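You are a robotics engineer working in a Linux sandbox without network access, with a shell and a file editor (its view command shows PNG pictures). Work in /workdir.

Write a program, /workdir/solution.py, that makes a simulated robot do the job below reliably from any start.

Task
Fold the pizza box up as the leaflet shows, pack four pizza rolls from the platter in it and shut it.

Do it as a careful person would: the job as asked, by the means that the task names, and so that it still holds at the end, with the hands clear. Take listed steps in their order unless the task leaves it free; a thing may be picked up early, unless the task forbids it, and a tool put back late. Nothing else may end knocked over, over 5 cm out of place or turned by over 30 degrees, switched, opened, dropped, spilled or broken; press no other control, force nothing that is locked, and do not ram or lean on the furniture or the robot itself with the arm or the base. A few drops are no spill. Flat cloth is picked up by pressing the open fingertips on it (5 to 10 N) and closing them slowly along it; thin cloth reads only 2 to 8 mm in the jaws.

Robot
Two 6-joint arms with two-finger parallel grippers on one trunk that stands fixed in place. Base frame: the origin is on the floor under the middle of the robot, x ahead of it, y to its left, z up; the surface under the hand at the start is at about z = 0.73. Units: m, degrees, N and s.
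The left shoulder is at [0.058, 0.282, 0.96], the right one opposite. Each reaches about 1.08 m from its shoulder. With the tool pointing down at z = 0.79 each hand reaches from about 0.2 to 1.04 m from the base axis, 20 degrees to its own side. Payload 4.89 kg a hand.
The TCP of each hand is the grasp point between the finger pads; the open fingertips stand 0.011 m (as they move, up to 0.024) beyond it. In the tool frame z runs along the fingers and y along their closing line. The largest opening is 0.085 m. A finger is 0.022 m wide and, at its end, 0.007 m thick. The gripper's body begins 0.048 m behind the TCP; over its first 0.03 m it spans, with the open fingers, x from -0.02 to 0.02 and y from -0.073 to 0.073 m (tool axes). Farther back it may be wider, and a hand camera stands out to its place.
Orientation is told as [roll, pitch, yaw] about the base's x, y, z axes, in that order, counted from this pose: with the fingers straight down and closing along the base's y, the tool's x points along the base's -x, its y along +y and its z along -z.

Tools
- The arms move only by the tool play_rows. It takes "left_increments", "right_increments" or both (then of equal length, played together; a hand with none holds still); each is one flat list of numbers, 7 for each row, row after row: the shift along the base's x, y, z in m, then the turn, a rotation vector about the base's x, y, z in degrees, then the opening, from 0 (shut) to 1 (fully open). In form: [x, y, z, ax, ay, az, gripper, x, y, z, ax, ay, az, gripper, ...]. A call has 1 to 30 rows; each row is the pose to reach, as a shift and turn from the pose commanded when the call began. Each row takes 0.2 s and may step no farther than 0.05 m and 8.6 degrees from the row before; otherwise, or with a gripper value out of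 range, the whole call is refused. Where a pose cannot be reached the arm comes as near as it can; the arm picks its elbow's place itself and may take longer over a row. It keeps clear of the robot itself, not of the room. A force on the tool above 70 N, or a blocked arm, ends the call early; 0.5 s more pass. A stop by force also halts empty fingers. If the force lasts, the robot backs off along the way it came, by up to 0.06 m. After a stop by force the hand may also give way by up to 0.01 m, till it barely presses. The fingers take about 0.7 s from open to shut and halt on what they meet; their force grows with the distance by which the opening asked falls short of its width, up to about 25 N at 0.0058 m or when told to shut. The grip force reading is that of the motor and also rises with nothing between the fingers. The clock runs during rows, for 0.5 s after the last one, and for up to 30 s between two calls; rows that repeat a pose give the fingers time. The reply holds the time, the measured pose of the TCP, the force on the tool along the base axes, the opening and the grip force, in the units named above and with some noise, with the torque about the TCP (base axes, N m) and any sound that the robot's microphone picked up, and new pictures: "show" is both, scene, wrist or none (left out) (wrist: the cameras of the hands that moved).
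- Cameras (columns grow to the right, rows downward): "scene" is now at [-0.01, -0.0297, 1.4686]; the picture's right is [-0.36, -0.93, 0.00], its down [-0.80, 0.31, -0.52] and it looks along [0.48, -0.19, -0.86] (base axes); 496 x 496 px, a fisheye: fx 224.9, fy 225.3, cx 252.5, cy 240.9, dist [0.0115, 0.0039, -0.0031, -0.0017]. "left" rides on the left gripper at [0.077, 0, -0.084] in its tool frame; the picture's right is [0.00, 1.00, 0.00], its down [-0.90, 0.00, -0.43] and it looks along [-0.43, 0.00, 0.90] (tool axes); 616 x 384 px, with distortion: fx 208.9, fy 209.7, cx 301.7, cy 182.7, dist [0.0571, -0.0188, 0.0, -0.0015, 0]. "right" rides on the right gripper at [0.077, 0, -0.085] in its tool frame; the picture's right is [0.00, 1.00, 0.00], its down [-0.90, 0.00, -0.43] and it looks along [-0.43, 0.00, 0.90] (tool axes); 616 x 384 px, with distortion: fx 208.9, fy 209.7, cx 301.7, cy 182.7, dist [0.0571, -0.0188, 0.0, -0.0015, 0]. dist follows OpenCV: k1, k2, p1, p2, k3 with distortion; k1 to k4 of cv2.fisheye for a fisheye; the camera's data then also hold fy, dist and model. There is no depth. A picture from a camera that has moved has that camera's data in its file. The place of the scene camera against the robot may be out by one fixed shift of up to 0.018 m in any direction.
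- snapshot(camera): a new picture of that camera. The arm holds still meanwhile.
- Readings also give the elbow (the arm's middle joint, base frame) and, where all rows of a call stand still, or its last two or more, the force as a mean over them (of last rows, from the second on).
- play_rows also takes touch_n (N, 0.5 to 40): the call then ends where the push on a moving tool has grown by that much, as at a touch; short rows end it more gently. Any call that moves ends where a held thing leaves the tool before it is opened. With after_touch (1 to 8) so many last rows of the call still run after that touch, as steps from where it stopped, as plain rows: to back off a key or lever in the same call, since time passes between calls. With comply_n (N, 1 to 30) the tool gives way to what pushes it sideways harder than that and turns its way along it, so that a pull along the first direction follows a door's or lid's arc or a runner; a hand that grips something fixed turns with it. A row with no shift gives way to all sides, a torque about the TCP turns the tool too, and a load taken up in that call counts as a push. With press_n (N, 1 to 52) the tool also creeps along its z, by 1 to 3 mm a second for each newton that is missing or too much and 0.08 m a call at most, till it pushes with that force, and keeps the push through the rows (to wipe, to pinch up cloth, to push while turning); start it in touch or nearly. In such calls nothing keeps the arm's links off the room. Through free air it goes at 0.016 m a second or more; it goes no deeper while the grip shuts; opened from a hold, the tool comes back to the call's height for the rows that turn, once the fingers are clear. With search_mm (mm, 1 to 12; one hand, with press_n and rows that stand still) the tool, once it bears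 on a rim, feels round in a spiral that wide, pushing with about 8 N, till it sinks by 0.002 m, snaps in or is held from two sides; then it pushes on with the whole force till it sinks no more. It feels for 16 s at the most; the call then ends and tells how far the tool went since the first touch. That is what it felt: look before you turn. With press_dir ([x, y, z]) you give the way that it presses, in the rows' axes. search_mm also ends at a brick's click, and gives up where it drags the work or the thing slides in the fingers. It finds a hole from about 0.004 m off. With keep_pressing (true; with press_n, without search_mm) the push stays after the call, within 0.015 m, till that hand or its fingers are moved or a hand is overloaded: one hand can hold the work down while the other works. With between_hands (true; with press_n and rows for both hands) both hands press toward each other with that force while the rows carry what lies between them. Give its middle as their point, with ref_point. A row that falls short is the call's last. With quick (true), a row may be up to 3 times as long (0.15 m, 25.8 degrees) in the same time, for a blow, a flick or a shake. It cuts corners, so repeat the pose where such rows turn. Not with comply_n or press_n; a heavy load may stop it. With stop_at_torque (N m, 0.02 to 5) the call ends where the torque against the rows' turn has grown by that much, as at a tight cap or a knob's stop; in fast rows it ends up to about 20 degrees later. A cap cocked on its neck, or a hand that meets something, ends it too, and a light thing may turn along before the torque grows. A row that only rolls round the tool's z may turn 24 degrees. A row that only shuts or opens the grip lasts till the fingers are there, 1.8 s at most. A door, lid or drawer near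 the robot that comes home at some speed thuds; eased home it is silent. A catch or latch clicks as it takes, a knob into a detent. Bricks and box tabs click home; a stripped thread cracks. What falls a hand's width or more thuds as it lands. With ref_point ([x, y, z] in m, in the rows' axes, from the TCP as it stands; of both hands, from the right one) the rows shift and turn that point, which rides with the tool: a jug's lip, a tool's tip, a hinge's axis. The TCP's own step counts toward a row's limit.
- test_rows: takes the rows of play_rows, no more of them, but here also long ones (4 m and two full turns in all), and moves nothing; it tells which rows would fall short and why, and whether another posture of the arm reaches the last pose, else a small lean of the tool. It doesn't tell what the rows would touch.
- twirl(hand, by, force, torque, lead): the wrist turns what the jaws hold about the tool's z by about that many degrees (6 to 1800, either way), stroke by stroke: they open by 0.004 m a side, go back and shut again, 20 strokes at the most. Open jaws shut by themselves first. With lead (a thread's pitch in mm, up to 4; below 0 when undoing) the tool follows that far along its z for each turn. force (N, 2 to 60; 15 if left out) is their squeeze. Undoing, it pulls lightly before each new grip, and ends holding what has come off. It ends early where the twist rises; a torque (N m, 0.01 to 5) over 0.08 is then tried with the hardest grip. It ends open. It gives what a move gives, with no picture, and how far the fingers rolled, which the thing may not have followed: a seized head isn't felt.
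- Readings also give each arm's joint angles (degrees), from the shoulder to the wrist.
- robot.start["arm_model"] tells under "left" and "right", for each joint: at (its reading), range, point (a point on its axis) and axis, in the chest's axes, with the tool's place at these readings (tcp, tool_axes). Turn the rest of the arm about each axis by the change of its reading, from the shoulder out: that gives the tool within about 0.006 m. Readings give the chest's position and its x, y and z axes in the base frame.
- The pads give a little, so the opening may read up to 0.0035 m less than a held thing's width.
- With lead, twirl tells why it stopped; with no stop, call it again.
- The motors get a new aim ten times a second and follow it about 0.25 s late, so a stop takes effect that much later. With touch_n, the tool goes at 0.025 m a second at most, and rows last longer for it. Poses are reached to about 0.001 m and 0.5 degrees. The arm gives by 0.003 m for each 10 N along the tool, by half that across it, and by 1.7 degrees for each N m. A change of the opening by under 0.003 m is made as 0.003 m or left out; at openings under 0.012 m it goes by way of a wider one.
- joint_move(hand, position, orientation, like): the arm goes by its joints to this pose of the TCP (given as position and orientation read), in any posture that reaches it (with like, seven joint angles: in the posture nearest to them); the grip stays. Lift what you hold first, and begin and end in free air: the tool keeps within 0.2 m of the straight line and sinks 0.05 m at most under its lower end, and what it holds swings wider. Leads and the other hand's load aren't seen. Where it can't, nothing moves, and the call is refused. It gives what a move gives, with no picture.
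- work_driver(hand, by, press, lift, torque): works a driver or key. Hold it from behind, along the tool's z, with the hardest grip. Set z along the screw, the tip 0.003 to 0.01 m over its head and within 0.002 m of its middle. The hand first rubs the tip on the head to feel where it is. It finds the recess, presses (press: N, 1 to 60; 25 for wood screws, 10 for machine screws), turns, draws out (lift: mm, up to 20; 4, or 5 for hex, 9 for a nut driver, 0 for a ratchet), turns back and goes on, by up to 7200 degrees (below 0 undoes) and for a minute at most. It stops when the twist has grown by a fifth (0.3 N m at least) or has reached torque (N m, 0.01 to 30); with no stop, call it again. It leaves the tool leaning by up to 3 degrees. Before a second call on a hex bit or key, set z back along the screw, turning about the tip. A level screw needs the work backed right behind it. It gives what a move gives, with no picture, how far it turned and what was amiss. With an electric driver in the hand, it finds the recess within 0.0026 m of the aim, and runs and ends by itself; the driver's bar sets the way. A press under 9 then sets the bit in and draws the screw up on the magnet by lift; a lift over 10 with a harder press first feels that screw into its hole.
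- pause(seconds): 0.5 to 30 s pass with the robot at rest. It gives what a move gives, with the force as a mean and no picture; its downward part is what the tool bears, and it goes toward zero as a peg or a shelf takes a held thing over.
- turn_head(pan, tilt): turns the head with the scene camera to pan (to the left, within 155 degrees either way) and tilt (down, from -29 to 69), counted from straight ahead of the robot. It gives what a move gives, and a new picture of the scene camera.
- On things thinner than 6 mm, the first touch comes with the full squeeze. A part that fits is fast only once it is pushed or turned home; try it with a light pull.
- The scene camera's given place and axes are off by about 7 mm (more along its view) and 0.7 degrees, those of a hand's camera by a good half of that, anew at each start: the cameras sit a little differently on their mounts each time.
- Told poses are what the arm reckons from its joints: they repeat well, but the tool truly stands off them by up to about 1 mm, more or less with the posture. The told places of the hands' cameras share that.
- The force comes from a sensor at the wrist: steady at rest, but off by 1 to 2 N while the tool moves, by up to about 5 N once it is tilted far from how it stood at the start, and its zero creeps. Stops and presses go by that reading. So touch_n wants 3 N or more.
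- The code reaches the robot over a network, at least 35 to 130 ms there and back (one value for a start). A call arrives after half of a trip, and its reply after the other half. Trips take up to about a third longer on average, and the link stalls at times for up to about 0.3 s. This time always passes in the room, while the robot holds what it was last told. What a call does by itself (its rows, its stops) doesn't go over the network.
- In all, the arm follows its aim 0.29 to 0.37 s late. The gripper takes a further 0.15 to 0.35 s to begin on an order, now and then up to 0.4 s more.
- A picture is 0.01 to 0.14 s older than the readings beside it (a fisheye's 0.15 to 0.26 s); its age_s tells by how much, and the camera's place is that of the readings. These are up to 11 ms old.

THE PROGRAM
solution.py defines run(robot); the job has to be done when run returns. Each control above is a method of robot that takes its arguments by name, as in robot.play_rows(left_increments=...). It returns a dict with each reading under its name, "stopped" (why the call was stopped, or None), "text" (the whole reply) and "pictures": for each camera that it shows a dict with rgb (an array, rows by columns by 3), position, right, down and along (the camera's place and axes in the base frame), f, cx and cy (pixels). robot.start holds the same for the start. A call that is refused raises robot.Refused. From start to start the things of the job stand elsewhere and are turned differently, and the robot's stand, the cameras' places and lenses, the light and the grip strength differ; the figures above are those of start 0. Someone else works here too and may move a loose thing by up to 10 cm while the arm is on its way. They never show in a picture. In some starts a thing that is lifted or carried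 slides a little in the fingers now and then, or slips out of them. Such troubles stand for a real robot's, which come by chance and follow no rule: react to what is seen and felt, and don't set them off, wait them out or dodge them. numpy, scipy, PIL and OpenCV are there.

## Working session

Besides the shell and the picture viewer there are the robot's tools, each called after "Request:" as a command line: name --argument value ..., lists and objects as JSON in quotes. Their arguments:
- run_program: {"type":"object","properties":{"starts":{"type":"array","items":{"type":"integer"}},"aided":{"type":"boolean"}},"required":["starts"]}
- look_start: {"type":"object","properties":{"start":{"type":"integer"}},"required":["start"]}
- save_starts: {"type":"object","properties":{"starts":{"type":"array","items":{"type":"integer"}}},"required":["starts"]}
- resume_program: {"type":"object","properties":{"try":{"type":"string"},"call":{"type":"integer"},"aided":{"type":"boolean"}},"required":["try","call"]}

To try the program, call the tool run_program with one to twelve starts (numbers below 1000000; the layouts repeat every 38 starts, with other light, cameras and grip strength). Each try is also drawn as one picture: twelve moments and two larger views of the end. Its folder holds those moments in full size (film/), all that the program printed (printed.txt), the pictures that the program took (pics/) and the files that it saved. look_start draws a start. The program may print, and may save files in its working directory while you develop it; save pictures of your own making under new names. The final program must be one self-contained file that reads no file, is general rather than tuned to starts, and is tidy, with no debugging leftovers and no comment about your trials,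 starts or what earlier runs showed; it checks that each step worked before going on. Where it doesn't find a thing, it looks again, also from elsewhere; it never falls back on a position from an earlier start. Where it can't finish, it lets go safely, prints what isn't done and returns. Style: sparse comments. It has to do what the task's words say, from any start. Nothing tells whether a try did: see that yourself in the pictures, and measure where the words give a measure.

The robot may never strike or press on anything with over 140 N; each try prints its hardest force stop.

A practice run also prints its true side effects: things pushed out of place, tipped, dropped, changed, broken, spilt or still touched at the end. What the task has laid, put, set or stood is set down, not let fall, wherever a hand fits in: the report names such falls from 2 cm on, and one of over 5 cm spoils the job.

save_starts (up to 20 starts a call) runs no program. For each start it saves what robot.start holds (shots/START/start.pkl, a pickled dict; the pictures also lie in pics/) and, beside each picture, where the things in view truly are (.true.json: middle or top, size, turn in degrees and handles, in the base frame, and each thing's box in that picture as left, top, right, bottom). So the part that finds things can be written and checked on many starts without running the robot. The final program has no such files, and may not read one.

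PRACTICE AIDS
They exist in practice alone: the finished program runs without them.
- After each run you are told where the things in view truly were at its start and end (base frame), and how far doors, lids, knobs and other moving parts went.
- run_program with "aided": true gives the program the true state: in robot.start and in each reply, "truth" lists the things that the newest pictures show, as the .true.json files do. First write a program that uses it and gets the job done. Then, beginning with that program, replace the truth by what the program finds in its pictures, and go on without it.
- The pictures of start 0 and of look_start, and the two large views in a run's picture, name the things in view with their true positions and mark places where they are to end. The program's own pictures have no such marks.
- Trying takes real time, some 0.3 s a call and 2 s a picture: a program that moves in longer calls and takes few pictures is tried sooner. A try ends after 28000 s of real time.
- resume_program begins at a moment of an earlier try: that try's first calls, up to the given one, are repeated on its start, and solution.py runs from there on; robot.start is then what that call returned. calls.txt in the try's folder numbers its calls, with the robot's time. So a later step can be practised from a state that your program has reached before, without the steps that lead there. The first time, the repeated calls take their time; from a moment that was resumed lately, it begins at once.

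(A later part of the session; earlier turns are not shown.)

```bash
cd /workdir && cat src/c_plan.py src/d_hands.py src/e_bench.py
```

```text
# ---------------------------------------------------------------- tool poses and reach

class Pose:
    """Place and axes of a TCP in the base frame, with the opening of the jaws."""

    def __init__(self, position, axes, gap):
        self.position, self.axes, self.gap = np.asarray(position, float), axes, gap

    def shifted(self, by):
        return Pose(self.position + by, self.axes, self.gap)

    def opened(self, gap):
        return Pose(self.position, self.axes, gap)

    def tip(self):
        return self.position + self.axes[:, 2] * finger_length(self.gap)


def finger_length(gap):
    """How far the fingertips stand beyond the TCP; they swing forward as the jaws shut."""
    return np.sqrt(0.0567 ** 2 - (gap / 2 - 0.0055) ** 2) - 0.0325


def tool(camera, toward=(0, 0), lean=0.0):
    """Axes of a tool that points down, its camera on the side given by an angle, its top leaning toward (x, y)."""
    return turn(np.cross(Z, [*toward, 0.0]), lean) @ turn(Z, camera) @ np.diag([1.0, -1.0, -1.0])


class Arm:
    """Kinematics of an elbow-up arm, enough to tell how comfortably it reaches a pose."""

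    def __init__(self, start, hand):
        model = start['arm_model'][hand]
        points, axes = np.array(model['point']), np.array(model['axis'])
        self.base = points[0] + start['chest position']
        self.offset = (points[0] - points[5]) @ axes[1]
        self.wrist = np.linalg.norm(points[6] - points[5]) / np.sqrt(2)
        self.hand = (model['tcp'] - points[5]) @ np.array(model['tool_axes'])[2]
        self.length = sum(np.linalg.norm(np.cross(points[j] - points[i], axes[1])) for i, j in ((1, 3), (3, 4)))

    def posture(self, position, axes):
        """Distance from shoulder to wrist, and the roll of the last joint."""
        along = axes[..., 2]
        centre = position - self.hand * along - self.base
        radius = np.maximum(np.hypot(centre[..., 0], centre[..., 1]), abs(self.offset))
        heading = np.arctan2(centre[..., 1], centre[..., 0]) + np.arcsin(self.offset / radius)
        ahead = np.stack([np.cos(heading), np.sin(heading), 0 * heading], -1)
        link = unit(np.cross(along, np.cross(Z, ahead)))
        wrist = centre - self.wrist * link
        roll = np.degrees(np.arctan2((link * axes[..., 1]).sum(-1), -(link * axes[..., 0]).sum(-1)))
        return np.hypot((wrist * ahead).sum(-1), wrist[..., 2]), roll

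    def margin(self, position, axes):
        stretch, roll = self.posture(position, axes)
        return np.minimum(np.minimum(self.length - 0.004 - stretch, stretch - 0.18), (170 - np.abs(roll)) / 300)


# ---------------------------------------------------------------- where to work

def patches(mask, least):
    """The convex hulls of the sizeable patches of a mask."""
    mask = cv2.morphologyEx(mask.astype(np.uint8), cv2.MORPH_OPEN, np.ones((3, 3), np.uint8))
    contours = cv2.findContours(mask, cv2.RETR_EXTERNAL, cv2.CHAIN_APPROX_SIMPLE)[0]
    return [cv2.convexHull(c) for c in contours if cv2.contourArea(c) >= least]


def best_rectangle(gains):
    """Corners of the rectangle round the middle of a map that gathers the most gain."""
    size = len(gains)
    middle, best = size // 2, (-np.inf, None)
    for angle in np.arange(0, 90, 1.0):
        warp = cv2.getRotationMatrix2D((middle, middle), angle, 1)
        turned = cv2.warpAffine(gains, warp, (size, size), borderValue=-1)
        limits = [(middle - 20, middle + 20)] * 2
        for axis in (0, 1, 0, 1):
            sums = np.cumsum(np.take(turned, range(*limits[1 - axis]), 1 - axis).sum(1 - axis))
            limits[axis] = sums[:middle].argmin(), middle + sums[middle:].argmax()
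        gain = turned[slice(*limits[0]), slice(*limits[1])].sum()
        if gain > best[0]:
            corners = np.array([(limits[1][i], limits[0][j], 1) for i, j in ((0, 0), (0, 1), (1, 1), (1, 0))])
            best = gain, corners @ cv2.invertAffineTransform(warp).T
    return np.int32(np.rint(best[1]))


class Ground:
    """Maps of the distance to the table's edge, to the platter and to the leaflet."""

    CELL, SIZE = 0.005, 300

    def __init__(self, views, box):
        self.corner = box.pose[:2] - self.CELL * self.SIZE / 2
        cells = grid(np.arange(self.SIZE), np.arange(self.SIZE)).reshape(self.SIZE, self.SIZE, 2)[..., ::-1]
        points = np.dstack([self.corner + cells * self.CELL, np.full(cells.shape[:2], TABLE)])
        wood, blue, pale, card, light = np.zeros((5, self.SIZE, self.SIZE), bool)
        for view in views:
            pixels, origin = view.project(points), view.camera()[0]
            rgb = view.sample(pixels, view.rgb)
            wood |= is_wood(rgb, view.level)
            light |= rgb.max(2) > 0.5 * view.level
            if view.name != 'scene':
                hit = np.isfinite(cast(box.frames(), origin, unit(points - origin).reshape(-1, 3))[0])
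                hit = cv2.dilate(hit.reshape(wood.shape).astype(np.uint8), np.ones((5, 5), np.uint8)) > 0
                blue |= is_blue(rgb, view.level)
                pale |= (view.sample(pixels) > 0.55) & ~hit
                card |= hit
        gains = np.select([wood, card, light | blue], [1.0, 0.5, -0.1], -1.0)
        gains *= np.exp(-((points[..., :2] - place(box.pose, [0, 0.07, 0])[:2]) ** 2).sum(2) / 0.4 ** 2)
        table = self.filled([best_rectangle(gains.astype(np.float32))])
        inland = cv2.erode(table, np.ones((5, 5), np.uint8)) > 0
        platter = self.filled(sorted(patches(blue & inland, 100), key=cv2.contourArea)[-1:])
        leaflet = self.filled(patches(pale & ~wood & inland & (platter == 0), 100))
        self.table = self.distance(table) - self.distance(1 - table)
        self.platter = self.distance(1 - platter) - self.distance(platter)
        self.leaflet = self.distance(1 - leaflet) - self.distance(leaflet)

    def filled(self, hulls):
        mask = np.zeros((self.SIZE, self.SIZE), np.uint8)
        for hull in hulls:
            cv2.fillConvexPoly(mask, hull, 1)
        return mask

    def distance(self, mask):
        return np.minimum(cv2.distanceTransform(mask, cv2.DIST_L2, 5) * self.CELL, 1.0)

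    def at(self, field, points):
        cells = np.clip(np.rint((points[..., :2] - self.corner) / self.CELL), 0, self.SIZE - 1).astype(int)
        return field[cells[..., 1], cells[..., 0]]


CAMERA_SIDE = {LEFT: -90, RIGHT: 90}
WORKING_POSES = [
    (LEFT, (0, -0.185, 0), tool(0, (0, -1), 25)),
    (LEFT, (0, -0.075, 0.06), tool(0, (0, -1), 40)),
    (LEFT, (-0.095, -0.12, 0.02), tool(-90, (0, -1), 5)),
    (LEFT, (0.095, -0.12, 0.02), tool(-90, (0, -1), 5)),
    (LEFT, (0, 0.18, 0), tool(-90, (0, -1), 20)),
    (LEFT, (0.1, -0.04, 0.1), tool(-90, (1, 0), 37)),
    (RIGHT, (-0.125, 0.045, 0.01), tool(90, (-1, 0), 30)),
    (RIGHT, (0.125, 0.045, 0.01), tool(90, (1, 0), 30)),
    (RIGHT, (0.11, 0.245, 0.01), tool(90, (1, 0), 30)),
    (RIGHT, (0, 0.345, 0.01), tool(0, (0, 1), 30)),
    (RIGHT, (-0.1, -0.04, 0.1), tool(90, (-1, 0), 37)),
]
BORNE = np.array([(-0.1, -0.1, 0), (0.1, -0.1, 0), (-0.1, 0.1, 0), (0.1, 0.1, 0), (0, -0.19, 0),
                  (-0.07, 0.25, 0), (0.07, 0.25, 0), (0, 0.285, 0)])
BLANK_RIM = np.concatenate([PANELS[name].corners for name in ['inner', 'flap'] + EARS + WINGS]
                           + [[(sx * (HALF_X + WALL), y, 0) for sx in (-1, 1) for y in (-0.05, 0, 0.05)]])
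FINGER_ROOM = np.array([(0, -0.235, 0), (-0.17, 0.045, 0), (0.17, 0.045, 0), (0, 0.39, 0)])
WRIST_ROOM = np.array([(-0.26, y, 0) for y in (-0.06, 0.045, 0.14, 0.25)] + [(-0.2, -0.2, 0), (0, -0.3, 0)])


def shortfall(values, wanted):
    return (np.maximum(0, wanted - values) ** 2).sum(-1)


def awkwardness(poses, ground, arms):
    """How badly each pose of the box lacks reach, table under it or room around it (m squared)."""
    yaws, around = turn(Z, poses[:, 2]), place(poses, np.vstack([BLANK_RIM, FINGER_ROOM]))
    margins = np.stack([arms[hand].margin(place(poses, np.array(tip) - 0.02 * axes[:, 2]), yaws @ axes)
                        for hand, tip, axes in WORKING_POSES], -1)
    return (4 * shortfall(margins, 0.015) + 0.1 * shortfall(margins, 0.05)
            + shortfall(ground.at(ground.table, place(poses, BORNE)), 0.015)
            + 0.01 * shortfall(ground.at(ground.table, place(poses, BLANK_RIM)), 0.0)
            + 2 * shortfall(ground.at(ground.platter, around), 0.02)
            + 2 * shortfall(ground.at(ground.leaflet, around), 0.04)
            + shortfall(ground.at(ground.leaflet, place(poses, WRIST_ROOM)), 0.0)
            + 0.02 * shortfall(ground.at(ground.leaflet, place(poses, WRIST_ROOM)), 0.04))


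def choose_workplace(box, ground, arms):
    """The best pose to which the box can be slid straight, and how much better it is than the present one."""
    yaws = box.pose[2] + wrap(np.arange(140, 193, 4) - box.pose[2])
    poses = grid(box.pose[0] + span(0.32, 0.01), box.pose[1] + span(0.32, 0.01), yaws)
    effort = 2e-4 * (np.linalg.norm((poses - box.pose) * [1, 1, 0.004], axis=1))
    costs = awkwardness(poses, ground, arms) + effort
    obstacles = np.minimum(ground.platter, ground.leaflet)
    room = np.minimum(ground.at(obstacles, place(box.pose, BLANK_RIM)) - 0.004, 0.012)
    for best in np.argsort(costs):
        way = np.linspace(box.pose, poses[best], 12)
        if (ground.at(obstacles, place(way, BLANK_RIM)) >= room).all():
            return poses[best], awkwardness(box.pose[None], ground, arms)[0] - costs[best]


# ---------------------------------------------------------------- moving

HANDS = (LEFT, RIGHT)
OPEN = 0.085
FAST, STEADY, SLOW = 0.045, 0.012, 0.006
ROWS_PER_CALL = 30


class Hands:
    """Plays paths of poses on the two arms and keeps the last reading."""

    def __init__(self, robot):
        self.robot, self.reading = robot, robot.start
        self.arms = {hand: Arm(robot.start, hand) for hand in HANDS}
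        self.aim = {hand: self.measured(hand) for hand in HANDS}

    def measured(self, hand):
        axes = Rotation.from_euler('xyz', self.reading[hand + '_orientation'], degrees=True).as_matrix() @ tool(180)
        return Pose(self.reading[hand + '_position'], axes, min(OPEN, self.reading[hand + '_finger_gap']))

    def force(self, hand):
        return np.array(self.reading[hand + '_wrist_force'])

    def sync(self, hand):
        self.aim[hand] = self.measured(hand).opened(self.aim[hand].gap)

    def wait(self, seconds):
        self.reading = self.robot.pause(seconds=seconds)

    def rows(self, paths, step):
        """The paths cut into rows, each a dict of poses that the hands reach together."""
        rows, last = [], {hand: self.aim[hand] for hand in paths}
        for index in range(max(map(len, paths.values()))):
            goal = {hand: path[min(index, len(path) - 1)] for hand, path in paths.items()}
            shifts = {hand: goal[hand].position - last[hand].position for hand in paths}
            turns = {hand: Rotation.from_matrix(goal[hand].axes @ last[hand].axes.T).as_rotvec(True) for hand in paths}
            count = int(max(max(np.linalg.norm(shifts[h]) / step, np.linalg.norm(turns[h]) / 8) for h in paths)) + 1
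            for part in np.arange(1, count + 1) / count:
                rows.append({hand: Pose(last[hand].position + part * shifts[hand],
                                        turn(turns[hand], part) @ last[hand].axes, goal[hand].gap) for hand in paths})
            last = goal
        return rows

    def move(self, paths, step=FAST, rest=0, **options):
        """Follow the paths. Returns False if a touch that was asked for ended the move."""
        rows = self.rows(paths, step)
        rows += rows[-1:] * rest
        while rows:
            batch, increments = rows[:ROWS_PER_CALL], {}
            for hand in paths:
                aim = self.aim[hand]
                increments[hand + '_increments'] = [float(value) for row in batch for value in (
                    *(row[hand].position - aim.position),
                    *Rotation.from_matrix(row[hand].axes @ aim.axes.T).as_rotvec(True), row[hand].gap / OPEN)]
            self.reading = self.robot.play_rows(**increments, **options)
            self.aim.update(batch[-1])
            rows = rows[len(batch):]
            stopped, short = self.reading['stopped'], 'short by' in self.reading['text']
            if not stopped and not short:
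                continue
            row = re.search(r'in row (\d+)', stopped or '')
            done = min(int(row[1]), len(batch)) if row else len(batch)
            self.aim.update(batch[done - 1])
            for hand in paths:
                self.sync(hand)
            if short:
                raise Setback('a hand cannot reach its place')
            if 'held thing' in stopped:
                # also reported when card springs off a finger, so the caller judges by what it sees and feels
                rows = batch[min(done, len(batch) - 1):] + rows if done < len(batch) or rows else []
                rows = rows and self.rows({hand: [row[hand] for row in rows] for hand in paths}, max(step, STEADY))
            elif 'touch_n' in options and 'limit' not in stopped:
                return False
            else:
                raise Setback('a hand was stopped: ' + stopped)
        return True

    def grip(self, hand, gap):
        self.move({hand: [self.aim[hand].opened(gap)]}, rest=3)

    def halfway(self, hand, start, goal):
        """A pose between two others, by way of which the wrist rolls without meeting its stop."""
        arm, middle = self.arms[hand], (start.position + goal.position) / 2
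        rolls = [arm.posture(pose.position, pose.axes)[1] for pose in (start, goal)]
        if abs(rolls[1] - rolls[0]) > 150:
            return Pose(middle, tool(arm.posture(middle, tool(0))[1] - np.mean(rolls)), goal.gap)
        half = Rotation.from_matrix(goal.axes @ start.axes.T).as_rotvec(True) / 2
        return Pose(middle, turn(half, 1.0) @ start.axes, goal.gap)

    def travel(self, goals, clearance):
        """Up to the clearance, across and down; ends at rest with the aims checked against the readings."""
        def path(hand):
            start, end = (pose.shifted(Z * max(0, TABLE + clearance - pose.tip()[2]))
                          for pose in (self.aim[hand], goals[hand]))
            return [start, self.halfway(hand, start, end), end, goals[hand]]

        self.move({hand: path(hand) for hand in goals}, rest=1)
        for hand in goals:
            self.sync(hand)

    def back_off(self, distances):
        """Draw hands back along their fingers."""
        for hand in distances:
            self.sync(hand)
        self.move({hand: [self.aim[hand].shifted(-by * self.aim[hand].axes[:, 2])] for hand, by in distances.items()},
                  0.02, rest=1)



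# ---------------------------------------------------------------- working on the box

HOVER, ABOVE_LID, ABOVE_LEAFLET = 0.12, 0.27, 0.31
FINGER_HALF = 0.011
END = {LEFT: -1, RIGHT: 1}
OTHER = {LEFT: RIGHT, RIGHT: LEFT}


def fingertip(box, point, axes, gap, pad=0 * X, edge=0 * X):
    """The pose that puts the fingertips at a box-frame point; pad picks a finger and edge a corner, by direction."""
    spot = [FINGER_HALF * np.sign(axes[:, 0] @ edge), gap / 2 * np.sign(axes[:, 1] @ pad), finger_length(gap)]
    return Pose(place(box.pose, point - axes @ spot), turn(Z, box.pose[2]) @ axes, gap)


class Crease:
    """Poses of a hand whose jaws close across a crease that lies on the table."""

    def __init__(self, box, camera, outward, point):
        self.box, self.camera, self.outward, self.origin = box, camera, outward, np.array([*point, 0.0])

    def pose(self, lean, out, up, gap=0.05, pad=1):
        axes = tool(self.camera, self.outward[:2], lean)
        return fingertip(self.box, self.origin + out * self.outward + up * Z, axes, gap, pad * self.outward)

    def behind(self, angle, radius, lean):
        """The tip of the outer pad against the outer face of a panel that stands at this angle."""
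        half = CARD / 2
        return self.pose(lean, radius * cos(angle) + half * sin(angle), half + radius * sin(angle) - half * cos(angle))


class Bench:
    """The hands, the cameras and what is known of the box."""

    def __init__(self, robot):
        self.robot, self.hands = robot, Hands(robot)
        self.cameras = {name: Camera(name) for name in ('scene', *HANDS)}
        self.box = self.ground = self.holder = None
        self.unsure, self.tolerance, self.attempt = set(), 5.0, 0

    def view(self, name):
        return View(self.cameras[name], self.robot.snapshot(camera=name)['pictures'][name])

    def look(self, views=None):
        """Find the box afresh, and the panels that are being worked on; returns how far it has moved."""
        box = track(views or [self.view(hand) for hand in HANDS], self.box, self.unsure, self.tolerance)
        if box is None:
            raise Setback('the box is not seen clearly')
        moved = np.abs(place(box.pose, BORNE) - place(self.box.pose, BORNE)).max()
        self.box = box
        return moved

    def angle(self, name):
        return self.box.angles[name]

    def expect(self, angles):
        self.box = self.box.changed(angles)
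        self.unsure |= set(angles) - {'top', 'inner', 'lid'}

    def lookout(self, hand, y=None, height=HOVER):
        """A pose over the hand's own end of the box, from which its camera sees along the box."""
        y = END[hand] * 0.11 if y is None else y
        return fingertip(self.box, (0, y, height), tool(CAMERA_SIDE[hand], (0, END[hand]), 10), 0.05)

    def clearance(self):
        """A height at which the fingertips pass over all of the box."""
        return max(HOVER, 0.03 + max(self.box.point(name, PANELS[name].corners)[:, 2].max() for name in PANELS))

    def travel(self, goals):
        self.hands.travel(goals, self.clearance())

    def hold(self, hand, y, force=36, worker_y=None, worker=True):
        """Press the box on the table with one hand, which keeps pressing while the other works."""
        if self.holder == (hand, y):
            return
        self.let_go()

        def pose(height):
            return fingertip(self.box, (0, y, height), tool(CAMERA_SIDE[hand], (0, END[hand]), 20), 0.04)

        worker_y = y - END[hand] * 0.17 if worker_y is None else worker_y
        for _ in range(3):
            aside = {OTHER[hand]: self.lookout(OTHER[hand], worker_y, self.clearance())} if worker else {}
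            self.travel({hand: pose(0.09), **aside})
            if self.look() < 0.01:
                break
        self.hands.move({hand: [pose(0.06), pose(0.0115)]}, STEADY)
        self.holder = hand, y
        if y > HALF_Y:
            # the creased back wall tips the base up a little while the lid is held flat
            self.box = self.box.changed({'back': 0, 'lid': 0})
            self.expect({'base': 5})
        self.hands.move({hand: [pose(0.0115)]}, rest=2, press_n=force, press_dir=[0, 0, -1], keep_pressing=True)
        if self.hands.force(hand)[2] < 0.5 * force or worker and self.look() > 0.012:
            raise Setback('the box is not held down')

    def let_go(self):
        if self.holder:
            hand, self.holder = self.holder[0], None
            self.hands.sync(hand)
            self.hands.move({hand: [self.hands.aim[hand].shifted(0.04 * Z)]}, STEADY, rest=1)
            self.hands.sync(hand)
            if self.angle('base'):
                self.box = self.box.changed({'base': 0, 'back': 5})
                self.unsure.discard('base')

    def prise(self, hand, crease, length, top=50, follow=0.5, ease=0.0):
        """Lift a flat panel: press a pad against its cut edge, swing it up and let it spring back."""
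        hands, beside = self.hands, length + 0.007
        outward = turn(Z, self.box.pose[2]) @ crease.outward
        self.travel({hand: crease.pose(4, beside, 0.065)})
        hands.move({hand: [crease.pose(4, beside, 0.007)]}, STEADY, rest=1)
        idle = hands.force(hand)
        probe = crease.pose(4, beside, -0.0025)
        hands.move({hand: [probe]}, SLOW, rest=1)
        floor = 0.0
        if hands.force(hand)[2] - idle[2] > 2:
            floor = hands.measured(hand).position[2] - probe.position[2] - 0.0021
        if floor > 0.0025:
            raise Setback('a finger landed on the card instead of beside it')
        radius = length - 0.006
        hands.move({hand: [crease.pose(4, beside, floor), crease.pose(4, radius, floor)]}, 0.003, rest=1)
        push = (hands.force(hand) - idle) @ outward
        if push < 3:
            raise Setback('the finger missed the edge of the card')
        radius -= np.clip((12.5 + 1.5 * self.attempt - push) / 1700, -0.002, 0.005)
        angles = np.arange(0, top + 1, 5)
        swing = [crease.pose(4 + follow * a, r * cos(a), floor + (r + 0.002) * sin(a))
                 for a, r in zip(angles, radius + np.interp(angles, [10, 30], [0, ease]))]
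        hands.move({hand: swing[:1] * 2 + swing}, STEADY, rest=1)
        lifted = (hands.force(hand) - idle) @ outward > 3
        hands.move({hand: [crease.pose(4 + follow * top, length + 0.008, 0.75 * length * sin(top) + 0.006)]}, STEADY)
        if not lifted:
            raise Setback('the card slipped off the finger')

    def bend(self, hand, crease, length, start, end, dwell, least_lean=5):
        """Get the outer finger under a raised panel, carry it round and keep it there while the crease sets."""
        angles = np.linspace(max(20, start - 15), end, 14)
        leans = np.clip(90 - angles, least_lean, 33)
        out, up = length * cos(start) + 0.007, np.clip(length * sin(start) - 0.012, 0.0055, 0.028)
        if self.hands.aim[hand].tip()[2] > TABLE + 0.09:
            self.travel({hand: crease.pose(leans[0], out, 0.07)})
        path = [crease.pose(leans[0], out, up)] + [crease.behind(a, length - 0.014, k) for a, k in zip(angles, leans)]
        self.hands.move({hand: path}, STEADY, rest=1)
        self.hands.wait(dwell)

    def fold(self, hand, name, crease, length, end, dwell):
        """Fold a panel well past its place, so that it stays up when it springs back."""
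        start = self.angle(name)
        if start < 10:
            self.prise(hand, crease, length)
            start = 13
        self.expect({name: 0.55 * end})
        self.bend(hand, crease, length, start, end, dwell)
        out = length * cos(0.42 * end) + 0.006
        back = [crease.behind(a, length - 0.014, 5) for a in np.linspace(end, 0.5 * end, 5)]
        self.hands.move({hand: back + [crease.pose(5, out, 0.036), crease.pose(5, out, 0.08)]}, 0.03)
        self.inspect(hand, crease.origin[1] + 0.03)

    def inspect(self, hand, y):
        self.travel({hand: self.lookout(hand, y)})
        self.look()

    def withdraw(self):
        """Open both hands and take them clear above the box."""
        self.let_go()
        for hand in HANDS:
            self.hands.sync(hand)
            if self.hands.aim[hand].gap < 0.06:
                self.hands.grip(hand, max(0.04, self.hands.measured(hand).gap + 0.012))
        self.hands.back_off(dict.fromkeys(HANDS, 0.05))
        self.hands.travel({hand: self.lookout(hand, END[hand] * 0.13 + 0.05, ABOVE_LID) for hand in HANDS}, ABOVE_LID)
```

```bash
cd /workdir && cat src/f_setup.py src/g_fold.py
```

```text
# ---------------------------------------------------------------- finding and placing the blank

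def find_blank(bench):
    """Search the table for the flat blank, with the hands and the head moved if it is not seen at first."""
    hands, pictures = bench.hands, bench.robot.start['pictures']
    for ahead, aside, pan in ((0.5, 0.2, 0), (0.65, 0.15, -25), (0.55, 0.35, 25), (None, None, None)):
        views = {name: View(bench.cameras[name], picture) for name, picture in pictures.items()}
        close = [views[hand] for hand in HANDS]
        box = fit(close, search(views.values(), Box((0.64, 0.02, 0)), 0.44, 176))
        found, seen = agreement(close, box, tolerance=3)
        if found > max(50, 0.55 * seen):
            bench.box = box
            for name, picture in pictures.items():
                bench.cameras[name].balance(picture, box)
            return
        if ahead:
            goals = {hand: Pose((ahead, -END[hand] * aside, TABLE + 0.36), tool(180), OPEN) for hand in HANDS}
            hands.travel(goals, ABOVE_LEAFLET)
            bench.robot.turn_head(pan=pan, tilt=55)
            pictures = {name: bench.view(name).picture for name in bench.cameras}
    raise Setback('the blank is not found')


def survey(bench):
    """Map the table, the platter and the leaflet from high above the blank."""
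    goals = {}
    for hand, y in ((LEFT, -0.2), (RIGHT, 0.2)):
        pose = fingertip(bench.box, (0.03, y, ABOVE_LEAFLET), tool(0), OPEN)
        offset = (pose.position - bench.hands.arms[hand].base) * [1, 1, 0]
        distance = np.linalg.norm(offset)
        goals[hand] = pose.shifted(offset * (np.clip(distance, 0.42, 0.8) / distance - 1))
    bench.hands.travel(goals, ABOVE_LEAFLET)
    views = [bench.view(name) for name in bench.cameras]
    box = track(views[1:], bench.box, (), 4)
    if box is None:
        find_blank(bench)
        raise Setback('the blank was lost from sight')
    bench.box = box
    bench.ground = Ground(views, box)


def drag_poses(bench, hand, way):
    """Fingertip poses that keep to one spot of the blank all the way, with the least lean that reach allows."""
    arm, y = bench.hands.arms[hand], -0.03 if hand == LEFT else 0.22
    options = []
    for lean, x, camera in itertools.product((0, 15, 30), (0, -0.04, 0.04), (0, CAMERA_SIDE[hand])):
        for sign in (1, -1) if lean else (1,):
            axes = tool(camera, (sign * cos(camera), sign * sin(camera)), lean)
            poses = [fingertip(Box(pose), (x, y, FINGER_HALF * sin(lean) - 0.001), axes, 0.06) for pose in way]
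            margin = min(arm.margin(p.position + h * Z, p.axes) for p in poses for h in (0, HOVER))
            options.append((min(margin, 0.02) - 1e-4 * lean - 0.01 * abs(x), poses))
    return max(options, key=lambda option: option[0])[1]


def slide_to_workplace(bench):
    """Slide the blank to where both hands reach all round it, clear of the platter and the leaflet."""
    hands = bench.hands
    for _ in range(4):
        goal, gain = choose_workplace(bench.box, bench.ground, bench.hands.arms)
        if gain < 0.01 ** 2:
            return
        way = np.linspace(bench.box.pose, goal, 10)
        paths = {hand: drag_poses(bench, hand, way) for hand in HANDS}
        hands.travel({hand: path[0].shifted(0.09 * Z) for hand, path in paths.items()}, HOVER)
        if bench.look() > 0.015:
            continue
        hands.move({hand: [path[0].shifted(0.02 * Z)] for hand, path in paths.items()}, 0.03)
        hands.move({hand: path[:1] for hand, path in paths.items()}, SLOW, rest=1)
        bench.box = Box(goal)
        hands.move(paths, STEADY, rest=1)
        hands.move({hand: [path[-1].shifted(HOVER * Z)] for hand, path in paths.items()}, 0.03, rest=1)
        bench.look()


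def calibrate(bench):
    """Learn how the hand cameras sit on their mounts from several views of the flat blank."""
    views, box = [], bench.box
    for camera, height, left_y, right_y in ((0, 0.16, -0.08, 0.2), (0, 0.05, -0.1, 0.25),
                                            (90, 0.13, -0.1, 0.22), (90, 0.05, -0.04, 0.12)):
        bench.hands.travel({hand: fingertip(box, (0, y, height), tool(END[hand] * camera), OPEN)
                            for hand, y in ((LEFT, left_y), (RIGHT, right_y))}, 0.05)
        views += [bench.view(hand) for hand in HANDS]
    mounts = [bench.cameras[hand].mount for hand in HANDS]
    box = fit(views, box, reaches=(14, 10, 6, 4, 2.5, 2, 2), mounts=mounts)
    if any(found < 0.6 * seen for found, seen in (agreement([view], box) for view in views)):
        for mount in mounts:
            mount[:] = 0
        raise Setback('the views of the blank do not agree')
    bench.box, bench.tolerance = box, 2.0


def set_up(bench):
    if bench.box is None:
        find_blank(bench)
    survey(bench)
    slide_to_workplace(bench)
    calibrate(bench)


# ---------------------------------------------------------------- folding

def raise_side(bench, sx):
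    name = 'side', sx
    bench.hold(LEFT, -0.035)
    bench.expect({('ear', sx, sy): -12 for sy in (-1, 1)})
    bench.fold(RIGHT, name, Crease(bench.box, 90, sx * X, (sx * HALF_X, 0.045)), WALL, 160, 7)
    if bench.angle(name) < 72:
        raise Setback('a side does not stay up')


def fold_ear(bench, sx, sy):
    """Sweep the ear round with the inner finger, then squeeze it against its side."""
    hand, name = LEFT if sy < 0 else RIGHT, ('ear', sx, sy)
    bench.hold(OTHER[hand], -sy * 0.035)
    hands, box, axes = bench.hands, bench.box, tool(CAMERA_SIDE[hand], (0, sy), 5)

    def pose(inward, along, gap=0.07, height=0.022):
        return fingertip(box, (sx * (HALF_X - inward), sy * (EAR_Y - along), height), axes, gap, -sx * X, -sy * Y)

    radius, squeezed = 0.04, 152
    sweep_in = [pose(radius * sin(a) - 0.004 - FINGER_HALF * cos(a), -radius * cos(a) - 0.0015 * sin(a))
                for a in range(0, 91, 15)] + [pose(radius * sin(a), -radius * cos(a) - 0.0015) for a in (105, 120, 130)]
    inward = 0.036 * np.tan(np.radians(180 - squeezed)) + 0.0015 / cos(180 - squeezed)
    bench.travel({hand: pose(-0.03, -0.03, height=0.075)})
    hands.move({hand: [pose(-0.03, -0.03)] + sweep_in}, STEADY)
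    bench.expect({name: 87})
    hands.move({hand: [pose(inward + 0.004, 0.033, 0.05), pose(inward, 0.036, inward + 0.0025)]}, STEADY, rest=4)
    hands.wait(4)
    hands.move({hand: [pose(inward, -0.012, inward + 0.0025)]}, STEADY)
    hands.move({hand: [pose(inward, -0.012, 0.05, 0.07)]})
    bench.inspect(hand, sy * 0.075)
    if bench.angle(name) < 72:
        raise Setback('an ear does not stay in')


def raise_front(bench):
    """Bend the inner wall up, take it by its faces and draw the front wall upright with it."""
    bench.hold(RIGHT, 0.035)
    if bench.angle('front') > 25:
        return
    hands, length = bench.hands, 0.055
    upper = Crease(bench.box, 0, -Y, (0, -0.1445))
    start = bench.angle('top') + bench.angle('inner') + bench.angle('front')
    if start < 10:
        # a light push makes the lower of the two creases give, which the tabs need to reach their slots
        bench.prise(LEFT, upper, length, top=60, follow=0.25, ease=0.0025)
        start = 15
    bench.expect({'front': 0, 'top': 83, 'inner': 6})
    bench.bend(LEFT, upper, length, start, 160, 2, least_lean=15)
    back = [upper.behind(a, 0.04, max(0, 15 * (a - 90) / 70)) for a in np.linspace(160, 70, 8)]
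    hands.move({LEFT: back + [upper.pose(0, 0, 0.035, 0.03, 0), upper.pose(0, 0, 0.035, 0, 0)]}, STEADY, rest=5)
    if hands.measured(LEFT).gap < 0.0015:
        raise Setback('the inner wall is not between the fingers')
    lower = Crease(bench.box, 0, -Y, (0, -HALF_Y))

    def carry(angle, gap=0.0):
        lean = -min(15, angle / 3)
        return lower.pose(lean, 0.053 * cos(angle) + 0.0335 * sin(lean),
                          0.0015 + 0.053 * sin(angle) + 0.0335 * cos(lean), gap, 0)

    bench.expect({'front': 47, 'top': 46, 'inner': 4})
    hands.move({LEFT: [carry(a) for a in range(5, 91, 5)]}, STEADY, rest=1)
    hands.wait(2)
    hands.move({LEFT: [carry(a) for a in (82, 74, 67, 60)] + [carry(60, OPEN)] * 4}, STEADY, rest=1)
    hands.move({LEFT: [carry(60, OPEN).shifted(0.06 * Z)]}, 0.03, rest=1)
    bench.look()
    if bench.angle('front') < 25:
        raise Setback('the front wall does not stay up')


def roll_over(bench):
    """Roll the inner wall down over the ears and squeeze it until its tabs click into the slots."""
    bench.hold(RIGHT, 0.035)
    if bench.box.latched():
        return
    bench.expect({'front': 50})
    hands, wall = bench.hands, Crease(bench.box, 0, -Y, (0, -HALF_Y))

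    def arc(angle, back=0.0):
        """The outer fingertip behind the front wall and the inner one on the inner wall."""
        low = np.interp(angle, [40, 90, 120, 150], [0.04, 0.033, 0.022, 0.0075])
        radius = np.interp(angle, [100, 150], [0.038, 0.051])
        across, rise = 0.0045 + radius * sin(angle), 0.053 + radius * cos(angle) - low
        return wall.pose(np.degrees(np.arctan2(rise, across)), 0.0025 + back, low, np.hypot(across, rise))

    def squeeze(height, gap, lean=0):
        return wall.pose(lean, max(gap, 0.0098) / -2 + 0.0015, height, gap, 0)

    hands.travel({LEFT: arc(40, 0.085).shifted(0.04 * Z)}, 0.14)
    hands.move({LEFT: [arc(40, 0.085)] + [arc(a) for a in range(40, 151, 5)]}, STEADY, rest=2)
    for height, gap, lean in ((0.0085, 0.025, 0), (0.0095, 0.019, 0), (0.01, 0.014, 2)):
        hands.move({LEFT: [squeeze(height, gap, lean)]}, STEADY, rest=3)
    for height, lean in ((0.0105, 4), (0.012, 8), (0.014, 11)):
        hands.move({LEFT: [squeeze(height, 0, lean)]}, STEADY, rest=4)
        if hands.measured(LEFT).gap < 0.0105 + 0.036 * sin(lean):
            break
    hands.move({LEFT: [squeeze(0.0095, 0)]}, STEADY, rest=3)
    thickness = hands.measured(LEFT).gap
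    hands.grip(LEFT, 0.05)
    hands.move({LEFT: [wall.pose(0, 0, HOVER, 0.05, 0)]}, 0.03, rest=1)
    if thickness < 0.013:
        bench.box = bench.box.changed(LATCHED)
    bench.look()
    if not bench.box.latched():
        raise Setback('the tabs are not in their slots')


LID_REACH = WALL + LID_LENGTH


def raise_back(bench):
    """Take the lid by its flap, stand the back wall up, and lay the lid down again for its own creases."""
    bench.hold(LEFT, -0.03, worker_y=0.28)
    hands, box = bench.hands, bench.box
    crease = Crease(box, 0, Y, (0, LID_END))
    start = bench.angle('flap')
    if start < 10:
        bench.prise(RIGHT, crease, FLAP)
        start = 13
    bench.expect({'flap': 50})
    bench.bend(RIGHT, crease, FLAP, start, 100, 0.5)

    def carry(angle, gap=0.0):
        lean = angle / 5
        hinge = np.array([0, HALF_Y + LID_REACH * cos(angle), CARD / 2 + LID_REACH * sin(angle)])
        return fingertip(box, hinge + 0.022 * np.array([0, -sin(lean), cos(lean)]), tool(0, (0, -1), lean), gap)

    hands.move({RIGHT: [carry(0, 0.025), carry(0)]}, STEADY, rest=5)
    if hands.measured(RIGHT).gap < 0.0015:
        raise Setback('the flap is not between the fingers')
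    bench.expect({'back': 4})
    hands.move({RIGHT: [carry(a) for a in range(4, 97, 4)]}, 0.02, rest=2)
    hands.move({RIGHT: [carry(a) for a in range(92, -1, -4)]}, 0.02, rest=2)
    bench.expect({'flap': 86})
    bench.unsure.discard('back')
    bench.hold(LEFT, 0.18, worker=False)
    hands.move({RIGHT: [carry(0, 0.07)] * 4 + [carry(0, 0.07).shifted(0.1 * Z)]}, 0.03, rest=1)
    bench.expect({'flap': 50})
    bench.look()


def crease_flap(bench):
    bench.hold(LEFT, 0.18)
    bench.fold(RIGHT, 'flap', Crease(bench.box, 0, Y, (0, LID_END)), FLAP, 182, 8)
    if bench.angle('flap') < 80:
        raise Setback('the flap does not stay up')


def crease_wing(bench, sx):
    name = 'wing', sx
    bench.hold(LEFT, 0.18)
    bench.fold(RIGHT, name, Crease(bench.box, 90, sx * X, (sx * LID_X, 0.245)), WING, 120, 4)
    if bench.angle(name) < 40:
        raise Setback('a wing does not stay up')


def raise_lid(bench):
    """Push the lid up and over the base, so that its crease gives and it stays up."""
    bench.hold(LEFT, -0.04, worker_y=0.28)
    hands, wall = bench.hands, Crease(bench.box, 0, Y, (0, HALF_Y))
    start = bench.angle('back') + bench.angle('lid') * LID_LENGTH / LID_REACH

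    def under(angle, radius=LID_REACH):
        return wall.pose(35, radius * cos(angle) - 0.015 * sin(35), CARD / 2 + radius * sin(angle) - 0.015 * cos(35), OPEN)

    def rising(angles, radius):
        return [wall.pose(35, radius * cos(a), radius * sin(a), OPEN) for a in angles]

    def closing(angles):
        return [wall.pose(35, -0.152 * cos(a), WALL + 0.0017 + 0.152 * sin(a), OPEN) for a in angles]

    bench.travel({RIGHT: under(start, 0.24).shifted(0.07 * Z)})
    hands.move({RIGHT: [under(start, 0.24)] + [under(a) for a in np.arange(start, 61, 4)]}, STEADY)
    bench.expect({'back': 41, 'lid': 18})
    hands.move({RIGHT: rising(range(60, 91, 5), 0.205) + closing(range(85, 49, -5))}, 0.02, rest=1)
    hands.wait(3)
    hands.move({RIGHT: closing(range(55, 91, 5)) + rising(range(85, 44, -5), 0.215)}, 0.03, rest=1)
    hands.move({RIGHT: [wall.pose(35, 0.2, 0.25, OPEN)]}, 0.03, rest=1)
    bench.look()
    if bench.angle('back') + bench.angle('lid') < 35:
        raise Setback('the lid does not stay up')
    bench.let_go()
```

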